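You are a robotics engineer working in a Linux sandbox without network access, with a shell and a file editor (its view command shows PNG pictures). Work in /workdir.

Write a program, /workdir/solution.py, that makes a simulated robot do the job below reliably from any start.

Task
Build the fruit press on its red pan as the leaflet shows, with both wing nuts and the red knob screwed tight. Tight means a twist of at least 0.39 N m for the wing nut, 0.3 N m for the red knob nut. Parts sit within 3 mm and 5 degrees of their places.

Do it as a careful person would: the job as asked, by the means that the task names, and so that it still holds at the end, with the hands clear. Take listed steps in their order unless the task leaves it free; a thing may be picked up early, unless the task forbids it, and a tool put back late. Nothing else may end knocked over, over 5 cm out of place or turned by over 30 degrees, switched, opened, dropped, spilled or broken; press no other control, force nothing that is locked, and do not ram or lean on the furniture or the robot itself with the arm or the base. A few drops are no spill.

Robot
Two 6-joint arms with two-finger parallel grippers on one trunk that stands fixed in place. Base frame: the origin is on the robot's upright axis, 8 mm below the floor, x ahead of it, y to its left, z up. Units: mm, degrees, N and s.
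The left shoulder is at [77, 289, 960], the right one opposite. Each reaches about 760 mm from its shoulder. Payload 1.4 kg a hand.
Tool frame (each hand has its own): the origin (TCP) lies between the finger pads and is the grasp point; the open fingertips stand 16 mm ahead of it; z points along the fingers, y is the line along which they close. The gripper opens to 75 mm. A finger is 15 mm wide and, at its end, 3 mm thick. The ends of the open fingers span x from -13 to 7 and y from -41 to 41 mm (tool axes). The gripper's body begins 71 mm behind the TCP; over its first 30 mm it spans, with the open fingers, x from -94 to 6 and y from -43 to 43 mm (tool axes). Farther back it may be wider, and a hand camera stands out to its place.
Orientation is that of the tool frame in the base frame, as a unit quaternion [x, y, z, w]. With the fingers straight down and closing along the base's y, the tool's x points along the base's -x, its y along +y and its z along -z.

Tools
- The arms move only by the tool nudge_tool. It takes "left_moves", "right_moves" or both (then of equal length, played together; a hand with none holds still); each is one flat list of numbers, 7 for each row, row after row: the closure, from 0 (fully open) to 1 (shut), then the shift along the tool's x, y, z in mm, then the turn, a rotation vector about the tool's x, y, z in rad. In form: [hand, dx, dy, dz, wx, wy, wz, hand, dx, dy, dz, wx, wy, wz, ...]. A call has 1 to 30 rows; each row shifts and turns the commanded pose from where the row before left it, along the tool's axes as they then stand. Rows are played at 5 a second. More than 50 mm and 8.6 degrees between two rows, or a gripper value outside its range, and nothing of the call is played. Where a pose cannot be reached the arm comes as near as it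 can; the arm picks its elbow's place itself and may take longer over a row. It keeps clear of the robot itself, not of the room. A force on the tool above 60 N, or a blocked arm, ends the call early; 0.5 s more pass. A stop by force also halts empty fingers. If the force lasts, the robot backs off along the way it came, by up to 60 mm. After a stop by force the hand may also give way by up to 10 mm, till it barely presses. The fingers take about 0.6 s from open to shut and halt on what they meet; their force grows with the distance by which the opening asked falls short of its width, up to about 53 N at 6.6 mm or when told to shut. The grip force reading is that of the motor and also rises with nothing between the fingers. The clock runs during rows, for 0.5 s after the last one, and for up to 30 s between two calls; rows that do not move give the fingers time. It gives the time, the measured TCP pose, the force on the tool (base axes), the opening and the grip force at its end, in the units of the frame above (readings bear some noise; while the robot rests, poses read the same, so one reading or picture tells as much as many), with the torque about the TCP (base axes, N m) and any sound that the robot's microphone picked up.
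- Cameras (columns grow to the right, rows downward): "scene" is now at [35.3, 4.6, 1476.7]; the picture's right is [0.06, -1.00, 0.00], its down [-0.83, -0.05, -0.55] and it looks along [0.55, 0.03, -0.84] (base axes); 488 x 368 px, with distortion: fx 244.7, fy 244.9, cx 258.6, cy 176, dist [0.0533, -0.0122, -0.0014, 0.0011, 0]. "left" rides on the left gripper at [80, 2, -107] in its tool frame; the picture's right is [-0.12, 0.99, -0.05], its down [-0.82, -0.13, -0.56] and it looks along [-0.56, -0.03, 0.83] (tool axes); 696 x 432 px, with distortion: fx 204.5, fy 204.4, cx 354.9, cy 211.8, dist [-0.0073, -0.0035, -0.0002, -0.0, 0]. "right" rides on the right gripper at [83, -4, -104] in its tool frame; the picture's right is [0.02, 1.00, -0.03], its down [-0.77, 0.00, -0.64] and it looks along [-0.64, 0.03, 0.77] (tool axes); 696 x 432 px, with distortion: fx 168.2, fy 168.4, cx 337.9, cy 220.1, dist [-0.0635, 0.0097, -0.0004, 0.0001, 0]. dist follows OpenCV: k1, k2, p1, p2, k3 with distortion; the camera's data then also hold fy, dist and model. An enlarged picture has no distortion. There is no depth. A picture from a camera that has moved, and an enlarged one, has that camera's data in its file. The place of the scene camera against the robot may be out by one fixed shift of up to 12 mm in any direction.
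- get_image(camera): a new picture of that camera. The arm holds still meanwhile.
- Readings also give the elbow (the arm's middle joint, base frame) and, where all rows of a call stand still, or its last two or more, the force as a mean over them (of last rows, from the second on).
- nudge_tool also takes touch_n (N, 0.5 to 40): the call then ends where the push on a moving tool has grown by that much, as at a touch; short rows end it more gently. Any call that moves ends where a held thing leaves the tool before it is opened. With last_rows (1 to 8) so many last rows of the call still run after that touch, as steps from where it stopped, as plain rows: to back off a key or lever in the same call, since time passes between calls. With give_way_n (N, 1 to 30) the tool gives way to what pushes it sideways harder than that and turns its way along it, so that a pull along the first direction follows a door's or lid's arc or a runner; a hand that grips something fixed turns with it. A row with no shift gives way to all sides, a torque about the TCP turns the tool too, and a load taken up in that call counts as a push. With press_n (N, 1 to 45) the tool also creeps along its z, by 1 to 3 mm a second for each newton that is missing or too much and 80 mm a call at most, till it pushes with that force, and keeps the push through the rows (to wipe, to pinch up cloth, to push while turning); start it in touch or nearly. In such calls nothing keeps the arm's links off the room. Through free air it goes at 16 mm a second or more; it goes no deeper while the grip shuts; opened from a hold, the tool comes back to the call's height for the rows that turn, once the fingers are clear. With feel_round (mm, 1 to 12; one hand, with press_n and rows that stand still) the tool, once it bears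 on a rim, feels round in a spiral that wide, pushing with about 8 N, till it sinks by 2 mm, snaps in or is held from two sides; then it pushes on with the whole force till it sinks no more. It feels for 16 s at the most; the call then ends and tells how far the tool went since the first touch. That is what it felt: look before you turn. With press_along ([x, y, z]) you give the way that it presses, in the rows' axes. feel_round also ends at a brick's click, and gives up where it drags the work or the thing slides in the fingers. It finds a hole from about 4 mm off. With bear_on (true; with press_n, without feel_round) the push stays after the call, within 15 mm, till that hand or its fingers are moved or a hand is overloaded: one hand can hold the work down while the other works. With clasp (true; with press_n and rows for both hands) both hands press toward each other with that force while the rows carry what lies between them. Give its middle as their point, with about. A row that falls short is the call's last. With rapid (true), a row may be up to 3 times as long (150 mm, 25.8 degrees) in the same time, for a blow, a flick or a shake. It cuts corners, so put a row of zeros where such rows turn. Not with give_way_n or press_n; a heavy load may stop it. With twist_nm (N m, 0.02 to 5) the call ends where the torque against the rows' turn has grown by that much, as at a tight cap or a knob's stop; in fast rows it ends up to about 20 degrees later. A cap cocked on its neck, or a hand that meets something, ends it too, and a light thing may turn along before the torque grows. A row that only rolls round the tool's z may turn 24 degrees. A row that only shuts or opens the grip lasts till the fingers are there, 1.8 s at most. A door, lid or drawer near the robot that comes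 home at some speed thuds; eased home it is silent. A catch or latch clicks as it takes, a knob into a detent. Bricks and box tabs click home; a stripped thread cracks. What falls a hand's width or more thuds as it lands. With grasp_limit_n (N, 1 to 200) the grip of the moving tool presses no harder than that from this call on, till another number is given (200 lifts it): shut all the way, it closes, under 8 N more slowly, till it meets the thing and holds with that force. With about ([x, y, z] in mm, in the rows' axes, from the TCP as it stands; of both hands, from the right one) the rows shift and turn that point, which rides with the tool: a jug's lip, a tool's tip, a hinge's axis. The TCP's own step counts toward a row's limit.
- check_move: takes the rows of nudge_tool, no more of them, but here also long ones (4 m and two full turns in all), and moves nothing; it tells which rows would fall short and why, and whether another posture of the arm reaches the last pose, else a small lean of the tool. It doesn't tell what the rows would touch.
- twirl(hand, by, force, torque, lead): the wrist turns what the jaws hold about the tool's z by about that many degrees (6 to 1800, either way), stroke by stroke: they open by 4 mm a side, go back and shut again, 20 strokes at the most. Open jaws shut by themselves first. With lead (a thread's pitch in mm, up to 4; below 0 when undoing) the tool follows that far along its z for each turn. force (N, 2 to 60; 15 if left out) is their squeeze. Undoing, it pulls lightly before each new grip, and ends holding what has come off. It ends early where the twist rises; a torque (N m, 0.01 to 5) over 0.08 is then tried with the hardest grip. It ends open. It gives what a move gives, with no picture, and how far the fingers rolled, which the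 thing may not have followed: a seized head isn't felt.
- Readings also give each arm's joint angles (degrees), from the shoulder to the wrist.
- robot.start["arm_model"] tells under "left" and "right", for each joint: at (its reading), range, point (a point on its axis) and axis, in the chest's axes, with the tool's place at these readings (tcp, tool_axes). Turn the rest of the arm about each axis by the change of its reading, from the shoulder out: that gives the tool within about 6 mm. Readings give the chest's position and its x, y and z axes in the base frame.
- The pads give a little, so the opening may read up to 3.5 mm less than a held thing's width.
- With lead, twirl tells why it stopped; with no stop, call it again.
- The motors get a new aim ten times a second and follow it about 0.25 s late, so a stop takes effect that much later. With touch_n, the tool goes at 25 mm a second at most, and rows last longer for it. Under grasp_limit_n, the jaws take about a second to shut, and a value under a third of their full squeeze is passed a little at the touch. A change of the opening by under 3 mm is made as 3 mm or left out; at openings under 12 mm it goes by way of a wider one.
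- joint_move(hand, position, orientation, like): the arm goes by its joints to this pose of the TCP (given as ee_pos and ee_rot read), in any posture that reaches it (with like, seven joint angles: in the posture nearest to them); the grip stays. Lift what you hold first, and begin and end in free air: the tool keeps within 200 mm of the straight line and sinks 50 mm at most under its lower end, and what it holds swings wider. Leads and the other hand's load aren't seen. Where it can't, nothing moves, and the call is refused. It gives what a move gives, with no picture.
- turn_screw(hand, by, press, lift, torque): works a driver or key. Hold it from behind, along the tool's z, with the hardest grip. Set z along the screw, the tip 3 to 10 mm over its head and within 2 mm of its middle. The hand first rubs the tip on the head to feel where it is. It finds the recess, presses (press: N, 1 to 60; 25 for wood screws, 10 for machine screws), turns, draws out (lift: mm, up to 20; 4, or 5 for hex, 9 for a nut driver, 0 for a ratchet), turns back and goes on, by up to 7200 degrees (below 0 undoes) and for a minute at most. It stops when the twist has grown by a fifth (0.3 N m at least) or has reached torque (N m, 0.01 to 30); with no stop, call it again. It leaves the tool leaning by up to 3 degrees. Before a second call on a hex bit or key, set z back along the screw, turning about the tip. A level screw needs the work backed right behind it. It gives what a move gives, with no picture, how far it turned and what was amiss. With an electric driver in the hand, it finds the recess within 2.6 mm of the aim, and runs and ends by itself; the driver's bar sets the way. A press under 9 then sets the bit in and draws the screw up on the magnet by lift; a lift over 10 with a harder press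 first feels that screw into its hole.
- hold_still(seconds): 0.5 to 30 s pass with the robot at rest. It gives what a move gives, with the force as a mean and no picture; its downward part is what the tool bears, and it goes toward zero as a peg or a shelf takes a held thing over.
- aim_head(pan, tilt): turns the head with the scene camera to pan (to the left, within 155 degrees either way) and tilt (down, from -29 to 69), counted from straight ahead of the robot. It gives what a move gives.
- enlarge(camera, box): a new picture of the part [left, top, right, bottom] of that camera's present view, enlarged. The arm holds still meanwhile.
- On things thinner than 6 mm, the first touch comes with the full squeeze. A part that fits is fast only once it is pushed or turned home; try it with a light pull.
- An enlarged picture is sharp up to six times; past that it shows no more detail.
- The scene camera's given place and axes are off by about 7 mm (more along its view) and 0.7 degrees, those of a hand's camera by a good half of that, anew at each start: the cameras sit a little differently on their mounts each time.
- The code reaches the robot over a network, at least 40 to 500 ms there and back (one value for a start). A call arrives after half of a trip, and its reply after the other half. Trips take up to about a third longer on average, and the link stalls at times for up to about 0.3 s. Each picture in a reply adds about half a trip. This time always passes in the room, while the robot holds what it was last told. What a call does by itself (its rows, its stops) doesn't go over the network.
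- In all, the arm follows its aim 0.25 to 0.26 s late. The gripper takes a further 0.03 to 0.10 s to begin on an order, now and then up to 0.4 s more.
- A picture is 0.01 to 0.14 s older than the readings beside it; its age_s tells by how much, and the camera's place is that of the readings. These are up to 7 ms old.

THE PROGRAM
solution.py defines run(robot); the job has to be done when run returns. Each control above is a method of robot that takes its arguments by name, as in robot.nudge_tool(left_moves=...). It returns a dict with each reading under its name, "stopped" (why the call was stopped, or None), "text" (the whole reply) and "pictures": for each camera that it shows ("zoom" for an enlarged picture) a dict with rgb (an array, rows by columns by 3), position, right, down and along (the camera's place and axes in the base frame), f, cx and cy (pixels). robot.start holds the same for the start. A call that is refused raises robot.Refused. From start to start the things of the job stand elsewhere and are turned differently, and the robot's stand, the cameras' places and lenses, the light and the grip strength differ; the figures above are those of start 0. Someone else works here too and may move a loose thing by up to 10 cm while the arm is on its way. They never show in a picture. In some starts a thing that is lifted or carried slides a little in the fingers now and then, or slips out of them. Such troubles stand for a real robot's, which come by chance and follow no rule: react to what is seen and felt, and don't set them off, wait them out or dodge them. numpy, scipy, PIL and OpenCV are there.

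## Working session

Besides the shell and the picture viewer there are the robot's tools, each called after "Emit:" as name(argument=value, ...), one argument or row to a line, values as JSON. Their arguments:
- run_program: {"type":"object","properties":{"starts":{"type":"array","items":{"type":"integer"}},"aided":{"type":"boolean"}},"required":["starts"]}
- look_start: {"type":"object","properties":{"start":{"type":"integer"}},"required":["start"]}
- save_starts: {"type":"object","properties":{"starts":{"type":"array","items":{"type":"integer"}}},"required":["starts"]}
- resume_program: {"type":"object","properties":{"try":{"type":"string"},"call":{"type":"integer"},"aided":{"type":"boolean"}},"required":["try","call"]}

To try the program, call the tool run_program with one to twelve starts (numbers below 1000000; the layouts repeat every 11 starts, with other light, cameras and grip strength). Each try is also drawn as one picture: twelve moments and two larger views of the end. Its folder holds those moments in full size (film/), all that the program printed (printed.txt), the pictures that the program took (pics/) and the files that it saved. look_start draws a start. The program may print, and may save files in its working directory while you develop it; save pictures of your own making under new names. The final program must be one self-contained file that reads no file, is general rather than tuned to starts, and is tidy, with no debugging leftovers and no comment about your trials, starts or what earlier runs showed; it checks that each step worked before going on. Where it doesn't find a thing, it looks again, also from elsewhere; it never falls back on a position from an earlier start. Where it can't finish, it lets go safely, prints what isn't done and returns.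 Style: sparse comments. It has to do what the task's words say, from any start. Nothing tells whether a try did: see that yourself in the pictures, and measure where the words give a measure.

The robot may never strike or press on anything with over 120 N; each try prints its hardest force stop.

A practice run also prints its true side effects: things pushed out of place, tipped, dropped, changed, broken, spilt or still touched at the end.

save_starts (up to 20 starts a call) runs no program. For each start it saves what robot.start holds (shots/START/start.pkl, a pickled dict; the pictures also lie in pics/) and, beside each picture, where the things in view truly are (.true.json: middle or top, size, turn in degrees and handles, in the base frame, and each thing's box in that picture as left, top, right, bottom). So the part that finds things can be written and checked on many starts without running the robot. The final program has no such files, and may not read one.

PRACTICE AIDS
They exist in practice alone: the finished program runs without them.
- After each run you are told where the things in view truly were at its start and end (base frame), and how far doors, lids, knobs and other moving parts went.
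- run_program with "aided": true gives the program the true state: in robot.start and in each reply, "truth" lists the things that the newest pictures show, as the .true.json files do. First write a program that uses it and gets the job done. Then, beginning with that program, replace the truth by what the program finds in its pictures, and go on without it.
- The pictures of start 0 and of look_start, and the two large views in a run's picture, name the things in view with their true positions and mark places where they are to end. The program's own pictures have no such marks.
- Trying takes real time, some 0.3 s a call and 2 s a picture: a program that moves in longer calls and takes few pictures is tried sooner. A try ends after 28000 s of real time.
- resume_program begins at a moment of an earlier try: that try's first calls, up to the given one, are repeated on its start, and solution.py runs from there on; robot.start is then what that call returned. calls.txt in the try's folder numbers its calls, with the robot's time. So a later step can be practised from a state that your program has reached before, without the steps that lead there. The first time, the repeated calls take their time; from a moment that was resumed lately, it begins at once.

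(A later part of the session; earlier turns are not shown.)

View /workdir/tmp/a.png

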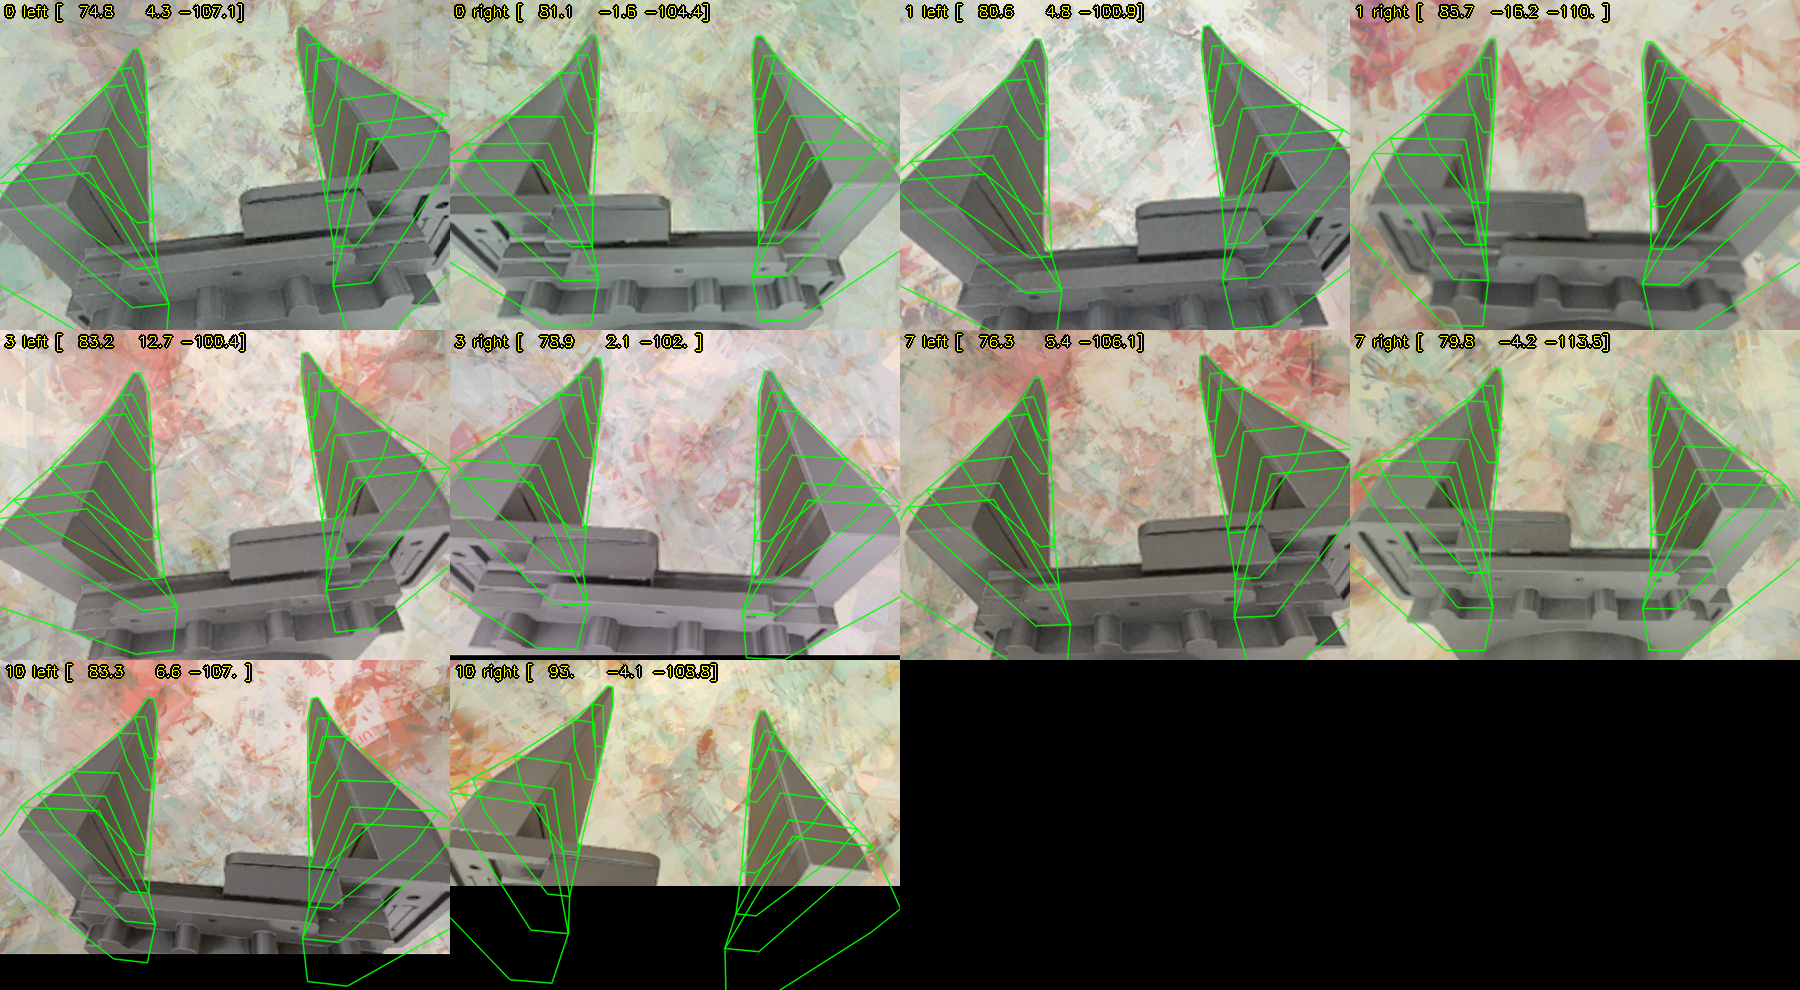

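View /workdir/tmp/a.png

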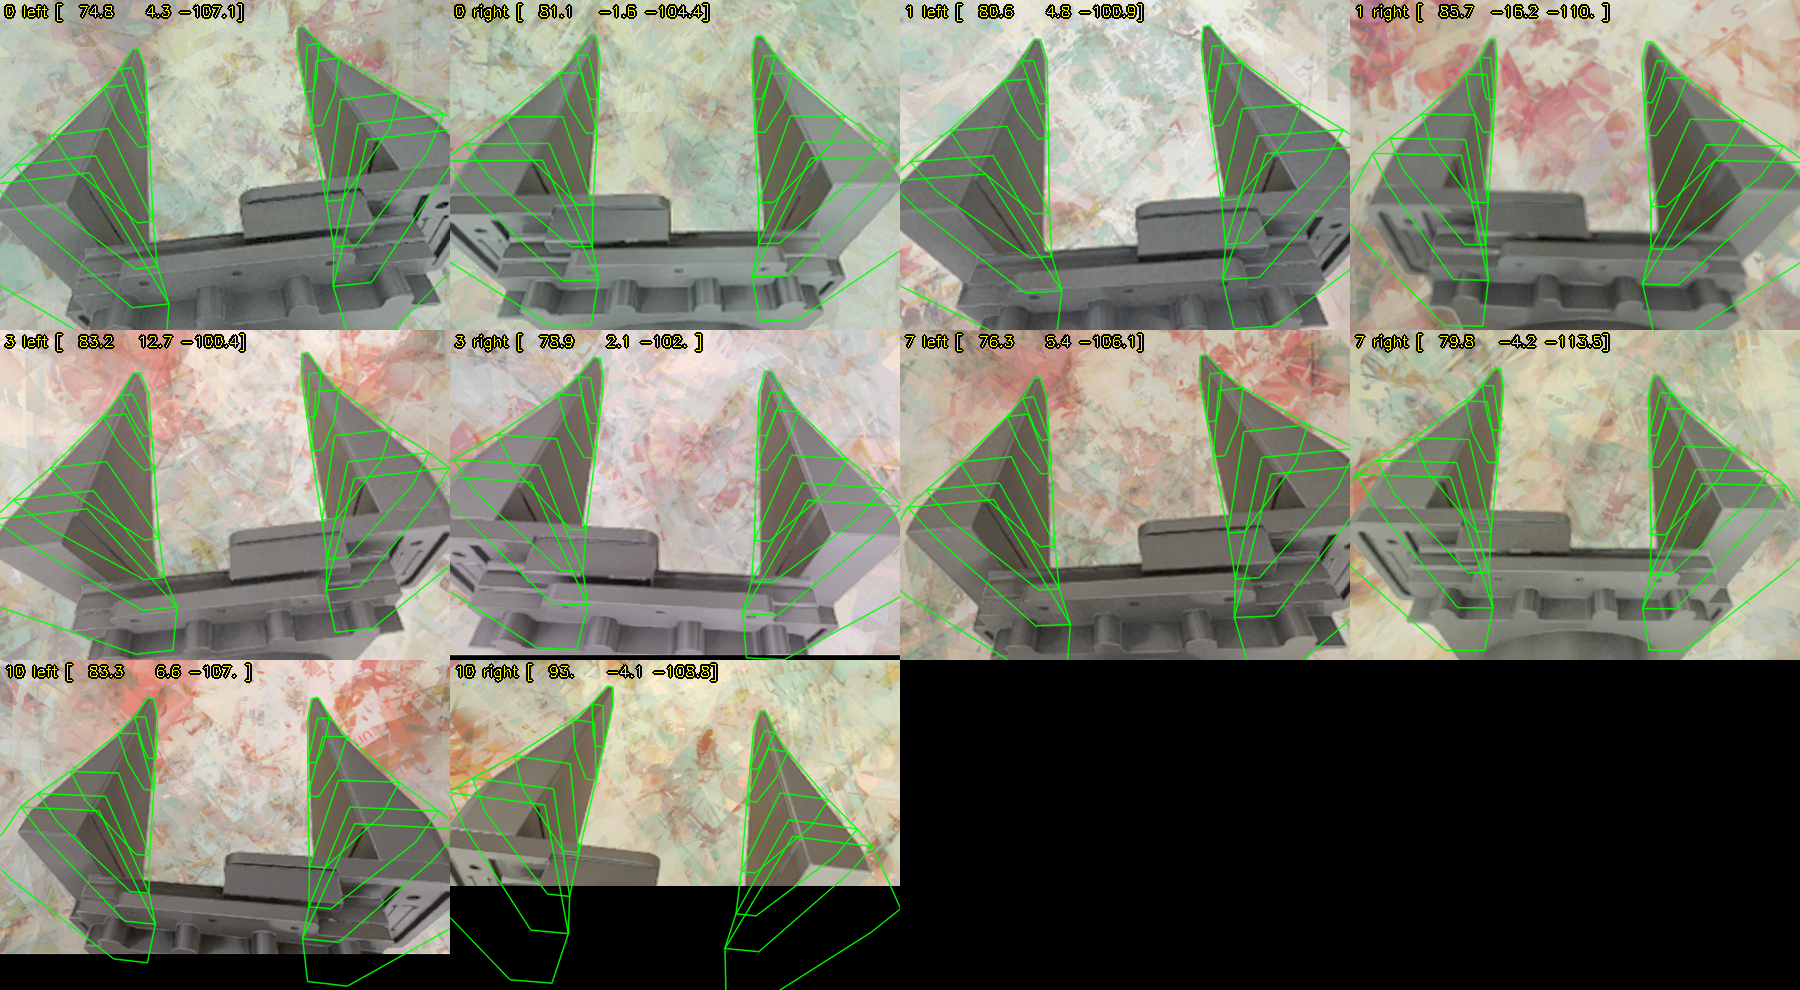

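```bash
cd /workdir && ls -la . src dev tmp | head -120 && wc -l src/*.py
```

```text
.:
total 104
drwxr-xr-x  9 agent agent  4096 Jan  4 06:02 .
drwxr-xr-x 22 root  root   4096 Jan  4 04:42 ..
-rw-r--r--  1 agent agent   362 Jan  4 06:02 build.py
drwxr-xr-x  2 agent agent  4096 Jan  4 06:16 dev
-rw-r--r--  1 agent agent   525 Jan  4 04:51 mont.py
drwxr-xr-x  2 agent agent  4096 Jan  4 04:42 pics
drwxr-xr-x 21 agent agent  4096 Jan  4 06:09 runs
drwxr-xr-x 13 agent agent  4096 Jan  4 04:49 shots
-rw-r--r--  1 agent agent 53331 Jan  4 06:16 solution.py
drwxr-xr-x  2 agent agent  4096 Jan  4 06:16 src
drwxr-xr-x  3 agent agent  4096 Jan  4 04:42 start0
drwxr-xr-x  2 agent agent  4096 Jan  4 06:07 tmp

dev:
total 112
drwxr-xr-x 2 agent agent  4096 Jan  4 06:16 .
drwxr-xr-x 9 agent agent  4096 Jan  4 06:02 ..
-rw-r--r-- 1 agent agent  5668 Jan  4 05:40 ba.py
-rw-r--r-- 1 agent agent  2238 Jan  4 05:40 fit.py
-rw-r--r-- 1 agent agent  1479 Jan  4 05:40 fit0.py
-rw-r--r-- 1 agent agent  3709 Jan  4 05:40 kin.py
-rw-r--r-- 1 agent agent 53331 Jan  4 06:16 lib.py
-rw-r--r-- 1 agent agent  2894 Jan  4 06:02 measure.py
-rw-r--r-- 1 agent agent  2988 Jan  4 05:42 optposes.py
-rw-r--r-- 1 agent agent  3634 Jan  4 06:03 parts.py
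-rw-r--r-- 1 agent agent   746 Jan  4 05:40 show.py
-rw-r--r-- 1 agent agent  2048 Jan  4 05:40 tcal.py
-rw-r--r-- 1 agent agent  1056 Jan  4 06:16 tsurvey.py
-rw-r--r-- 1 agent agent  2805 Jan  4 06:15 util.py

src:
total 80
drwxr-xr-x 2 agent agent  4096 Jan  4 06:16 .
drwxr-xr-x 9 agent agent  4096 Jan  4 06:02 ..
-rw-r--r-- 1 agent agent  7129 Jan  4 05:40 arm.py
-rw-r--r-- 1 agent agent  8917 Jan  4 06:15 fit.py
-rw-r--r-- 1 agent agent   263 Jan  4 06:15 head.py
-rw-r--r-- 1 agent agent  3645 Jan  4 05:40 kin.py
-rw-r--r-- 1 agent agent  5022 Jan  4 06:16 shapes.py
-rw-r--r-- 1 agent agent  5728 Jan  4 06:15 solid.py
-rw-r--r-- 1 agent agent  8972 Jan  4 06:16 survey.py
-rw-r--r-- 1 agent agent 13655 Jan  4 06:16 view.py

tmp:
total 7360
drwxr-xr-x 2 agent agent    4096 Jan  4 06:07 .
drwxr-xr-x 9 agent agent    4096 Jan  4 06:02 ..
-rw-r--r-- 1 agent agent 2416003 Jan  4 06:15 a.png
-rw-r--r-- 1 agent agent 1856311 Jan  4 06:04 b.png
-rw-r--r-- 1 agent agent     937 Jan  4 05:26 cal0.pkl
-rw-r--r-- 1 agent agent     308 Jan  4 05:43 common.py
-rw-r--r-- 1 agent agent     831 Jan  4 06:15 g.py
-rw-r--r-- 1 agent agent 1792551 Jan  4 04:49 m0.png
-rw-r--r-- 1 agent agent 1402070 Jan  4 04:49 m1.png
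-rw-r--r-- 1 agent agent    1723 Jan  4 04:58 mv.py
-rw-r--r-- 1 agent agent     502 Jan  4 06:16 o0.txt
-rw-r--r-- 1 agent agent     502 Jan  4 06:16 o2.txt
-rw-r--r-- 1 agent agent     880 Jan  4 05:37 px.py
-rw-r--r-- 1 agent agent    1694 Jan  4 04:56 t1.py
-rw-r--r-- 1 agent agent    1339 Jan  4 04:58 t2.py
-rw-r--r-- 1 agent agent    3432 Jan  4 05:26 t3.py
-rw-r--r-- 1 agent agent    4004 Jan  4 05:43 t4.py
-rw-r--r-- 1 agent agent    3075 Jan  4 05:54 t5.py
-rw-r--r-- 1 agent agent     455 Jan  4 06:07 t6.py
  164 src/arm.py
  165 src/fit.py
   11 src/head.py
  128 src/kin.py
  137 src/shapes.py
  144 src/solid.py
  187 src/survey.py
  264 src/view.py
 1200 total
```

```bash
cd /workdir && cat src/head.py src/kin.py src/arm.py
```

```text
"""Builds the fruit press shown on the leaflet."""
import functools
import itertools
from typing import NamedTuple

import cv2
import numpy as np
from scipy import ndimage, sparse
from scipy.spatial import ConvexHull
from scipy.spatial.transform import Rotation

UP = np.array([0.0, 0.0, 1.0])
SIDE = {"left": -1.0, "right": 1.0}


def unit(v):
    v = np.asarray(v, float)
    return v / np.linalg.norm(v, axis=-1, keepdims=True)


def rot(vec):
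    return Rotation.from_rotvec(vec).as_matrix()


def rotvec(mat):
    return Rotation.from_matrix(mat).as_rotvec()


def rot_x(a):
    c, s = np.cos(a), np.sin(a)
    return np.array([[1, 0, 0], [0, c, -s], [0, s, c]])


def rot_y(a):
    c, s = np.cos(a), np.sin(a)
    return np.array([[c, 0, s], [0, 1, 0], [-s, 0, c]])


def rot_z(a):
    c, s = np.cos(a), np.sin(a)
    return np.array([[c, -s, 0], [s, c, 0], [0, 0, 1]])


def pose(p=(0, 0, 0), r=None):
    t = np.eye(4)
    t[:3, 3] = p
    if r is not None:
        t[:3, :3] = r
    return t


def inv(t):
    return pose(-t[:3, :3].T @ t[:3, 3], t[:3, :3].T)


def apply(t, pts):
    return np.asarray(pts, float) @ t[:3, :3].T + t[:3, 3]


def nudged(t, step):
    """t shifted by step[:3] and turned by step[3:] about its own origin, in outer axes."""
    return pose(t[:3, 3] + step[:3], rot(step[3:6]) @ t[:3, :3])


def gap(a, b):
    """The step that takes b to a."""
    return np.r_[a[:3, 3] - b[:3, 3], rotvec(a[:3, :3] @ b[:3, :3].T)]


def wrap(a, period=2 * np.pi):
    return (a + period / 2) % period - period / 2


UPPER, FORE, WRIST, REACH_Z, REACH_X = 264.0, 252.24, 74.0, 166.28, 44.02
BEND = np.radians(103.76)


def base_of(hand):
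    return np.array([60.0, -300.0 * SIDE[hand], 960.0])


def chain(hand, q):
    """Tool pose, joint points and joint axes; q is in the right arm's convention."""
    out = np.array([np.cos(q[0]), np.sin(q[0]), 0.0])
    n = np.array([-out[1], out[0], 0.0])
    way = lambda a: np.cos(a) * out + np.sin(a) * UP
    p0 = base_of(hand)
    p1 = p0 + 20 * out
    p2 = p1 + UPPER * way(np.pi / 2 - q[1])
    p3 = p2 + FORE * way(BEND - q[1] - q[2])
    u = way(np.pi / 2 - q[1] - q[2] - q[3])
    p4 = p3 + WRIST * u
    x = np.cross(n, u)
    r = np.column_stack([x, n, u]) @ rot_x(q[4]) @ rot_z(q[5])
    tool = pose(p4 + REACH_Z * r[:, 2] + REACH_X * r[:, 0], r)
    return tool, np.array([p0, p1, p2, p3, p4, p4]), np.array([UP, n, n, n, x, r[:, 2]])


def fk(hand, q):
    return chain(hand, q)[0]


def ik(hand, t):
    """Joint angles (elbow up) and the shoulder-to-wrist span."""
    r = t[:3, :3]
    w = t[:3, 3] - REACH_Z * r[:, 2] - REACH_X * r[:, 0] - base_of(hand)
    yaw = np.arctan2(w[1], w[0])
    c, s = np.cos(yaw), np.sin(yaw)
    z = r[:, 2]
    pitch = np.arctan2(z[2], c * z[0] + s * z[1])
    if pitch > np.pi / 2:
        pitch -= 2 * np.pi
    cp, sp = np.cos(pitch), np.sin(pitch)
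    m = np.array([[c * sp, s * sp, -cp], [-s, c, 0], [c * cp, s * cp, sp]]) @ r
    a = np.hypot(w[0], w[1]) - 20 - WRIST * cp
    b = w[2] - WRIST * sp
    span = np.hypot(a, b)
    fold = np.arccos(np.clip((span ** 2 - UPPER ** 2 - FORE ** 2) / (2 * UPPER * FORE), -1, 1))
    rise = np.arctan2(b, a) + np.arctan2(FORE * np.sin(fold), UPPER + FORE * np.cos(fold))
    q1 = np.pi / 2 - rise
    q2 = BEND - q1 - rise + fold
    return np.array([yaw, q1, q2, wrap(np.pi / 2 - q1 - q2 - pitch),
                     np.arctan2(-m[1, 2], m[2, 2]), np.arctan2(-m[0, 1], m[0, 0])]), span


def read_joints(hand, reply):
    a = np.radians(np.delete(reply[hand + "_joint angles"], 2))
    a[4] -= np.pi / 2
    a[[0, 4, 5]] *= SIDE[hand]
    return a


def read_pose(hand, reply):
    return pose(reply[hand + "_ee_pos"], Rotation.from_quat(reply[hand + "_ee_rot"]).as_matrix())


def leaning(azimuth, tilt):
    """Tool axes with the fingers leaning by tilt towards azimuth and closing level."""
    return rot_z(azimuth) @ rot_y(np.pi - tilt)


class Trouble(Exception):
    """A step didn't work."""


PLAY = np.radians(0.09)
JOINT_LOW = np.radians([-140, -60, 16, -85, -80, -115])
JOINT_HIGH = np.radians([140, 110, 165, 85, 80, 115])
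FULL_SPAN = 513.0


def sag(hand, q):
    """How far the links hang beyond the motors' readings."""
    tool, points, axes = chain(hand, q)
    masses = [(1, 1.5, (points[1] + points[2]) / 2), (2, 1.0, (points[2] + points[3]) / 2),
              (3, 0.45, points[3]), (4, 0.4, points[4]), (5, 1.0, points[4] + 60 * tool[:3, 2])]
    torque = np.zeros(6)
    for last, mass, at in masses:
        lever = at - points[:last + 1]
        torque[:last + 1] += 0.00981 * mass * (axes[:last + 1, 1] * lever[:, 0] - axes[:last + 1, 0] * lever[:, 1])
    angles = torque * [0, 0.035, 0, 0.29, 0.6, 0]
    angles[4] += 0.1 * np.tanh(torque[4] / 0.05)
    return np.radians(angles)


def fused_joints(hand, reply):
    """Joint angles from the rounded joint and pose readings together."""
    q = read_joints(hand, reply)
    tool, points, axes = chain(hand, q)
    jacobian = np.vstack([np.cross(axes, tool[:3, 3] - points).T, axes.T, np.eye(6)])
    weight = 1 / np.r_[[0.12] * 3, [0.0007] * 3, [0.0006] * 6]
    miss = np.r_[gap(read_pose(hand, reply), tool), np.zeros(6)]
    return q + np.linalg.lstsq(jacobian * weight[:, None], miss * weight, rcond=None)[0]


def camera_pose(picture):
    u, _, v = np.linalg.svd(np.column_stack([picture["right"], picture["down"], picture["along"]]))
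    return pose(picture["position"], u @ v)


def eased(count):
    """Fractions of a path that start and end slowly."""
    speed = np.minimum(1, np.minimum(np.arange(1, count + 1), np.arange(count, 0, -1)) / 2.5)
    return np.cumsum(speed) / speed.sum()


class Arm:
    """One arm: the commanded pose, the readings, and the calibrated model of where it truly is."""

    def __init__(self, rig, hand):
        self.rig, self.hand = rig, hand
        start = rig.robot.start
        self.q = fused_joints(hand, start)
        self.aim = fk(hand, self.q)
        self.offset, self.base = np.zeros(6), np.eye(4)
        self.mount = inv(self.aim) @ camera_pose(start["pictures"][hand])
        self.bias = np.zeros(6)
        self.slack, self.closure, self.width = 0.0, 0.0, start[hand + "_width"]
        self.force, self.torque = np.zeros(3), np.zeros(3)
        self.goal = self.tool()
        self.held = None

    def true_pose(self, q, slack=0.0):
        return self.base @ fk(self.hand, q + self.offset + sag(self.hand, q + self.offset) + [slack, 0, 0, 0, 0, 0])

    def tool(self):
        return self.true_pose(self.q, self.slack)

    def joints_for(self, tool):
        q = ik(self.hand, inv(self.base) @ tool)[0]
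        return q - self.offset - sag(self.hand, q)

    def margin(self, tool):
        """Degrees left to the nearest joint limit or to full stretch; negative when out of reach."""
        q, span = ik(self.hand, inv(self.base) @ tool)
        if span > FULL_SPAN:
            return FULL_SPAN - span - 1
        q = q - self.offset
        left = np.minimum(q - JOINT_LOW, JOINT_HIGH - q)
        left[2] -= np.radians(10)
        return np.degrees(left.min())

    def note(self, reply, passed=()):
        q = fused_joints(self.hand, reply)
        last = self.q[0]
        for angle in [a for a in passed if abs(a - q[0]) > 6 * PLAY] + [q[0]]:
            self.slack = float(np.clip(self.slack - (angle - last), -PLAY, PLAY))
            last = angle
        self.q = q
        self.width = reply[self.hand + "_width"]
        self.force = np.array(reply[self.hand + "_ft_force"])
        self.torque = np.array(reply[self.hand + "_ft_torque"])

    def run(self, joints, rest=1, **options):
        """Plays motor joint angles, one row each; tells why it stopped, if it did."""
        joints = list(joints) + [joints[-1]] * rest
        for first in range(0, len(joints), 30):
            rows, batch = [], joints[first:first + 30]
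            for q in batch:
                target = fk(self.hand, q + self.bias)
                step = inv(self.aim) @ target
                rows += [self.closure, *step[:3, 3], *rotvec(step[:3, :3])]
                self.aim = target
            reply = self.rig.robot.nudge_tool(**{self.hand + "_moves": [float(x) for x in rows]}, **options)
            self.rig.note(reply, self, [q[0] for q in batch])
            if reply["stopped"]:
                self.aim, self.bias, self.goal = fk(self.hand, self.q), np.zeros(6), self.tool()
                return reply["stopped"]
        return None

    def follow(self, path, speed=40.0, turn=0.14, **options):
        """Moves along path(0..1), which gives motor joint angles, within so many mm and rad a row."""
        marks = np.linspace(0, 1, 41)
        poses = [fk(self.hand, path(s)) for s in marks]
        steps = np.array([gap(b, a) for a, b in zip(poses, poses[1:])])
        cost = np.maximum(np.linalg.norm(steps[:, :3], axis=1) / speed, np.linalg.norm(steps[:, 3:], axis=1) / turn)
        total = np.r_[0, np.cumsum(cost + 1e-6)]
        count = int(np.ceil(total[-1] + min(1.8, total[-1] * 1.2) + 0.01))
        joints = [path(s) for s in np.interp(eased(count) * total[-1], total, marks)]
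        self.goal = self.true_pose(joints[-1])
        return self.run(joints, **options)

    def swing(self, *stops, **options):
        """Through the given motor joint angles, straight in joint space."""
        corners = np.array([ik(self.hand, self.aim)[0], *stops])
        self.bias = np.zeros(6)
        marks = np.r_[0, np.cumsum(np.abs(np.diff(corners, axis=0)).max(axis=1) + 1e-6)]
        return self.follow(lambda s: np.array([np.interp(s * marks[-1], marks, c) for c in corners.T]), **options)

    def glide(self, target, speed=20.0, **options):
        """In a straight line to a true tool pose."""
        start = self.goal
        step = gap(target, start)
        return self.follow(lambda s: self.joints_for(nudged(start, s * step)), speed, **options)

    def open_to(self, width, rest=2, **options):
        self.closure = float(np.clip(1 - width / 75, 0, 1))
        return self.run([ik(self.hand, self.aim)[0] - self.bias], rest, **options)


class Rig:
    """The robot: both arms and the scene camera."""

    def __init__(self, robot):
        self.robot = robot
        self.arms = {hand: Arm(self, hand) for hand in SIDE}
        self.scene = camera_pose(robot.start["pictures"]["scene"])
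        self.lens = {name: {k: v for k, v in picture.items() if k != "rgb"} | {"size": picture["rgb"].shape[1::-1]}
                     for name, picture in robot.start["pictures"].items()}
        self.reply = robot.start

    def note(self, reply, mover=None, passed=()):
        self.reply = reply
        for arm in self.arms.values():
            arm.note(reply, passed if arm is mover else ())

    def camera(self, name):
        return self.scene if name == "scene" else self.arms[name].tool() @ self.arms[name].mount

    def rebase(self, change):
        self.scene = change @ self.scene
        for arm in self.arms.values():
            arm.base, arm.goal = change @ arm.base, change @ arm.goal
```

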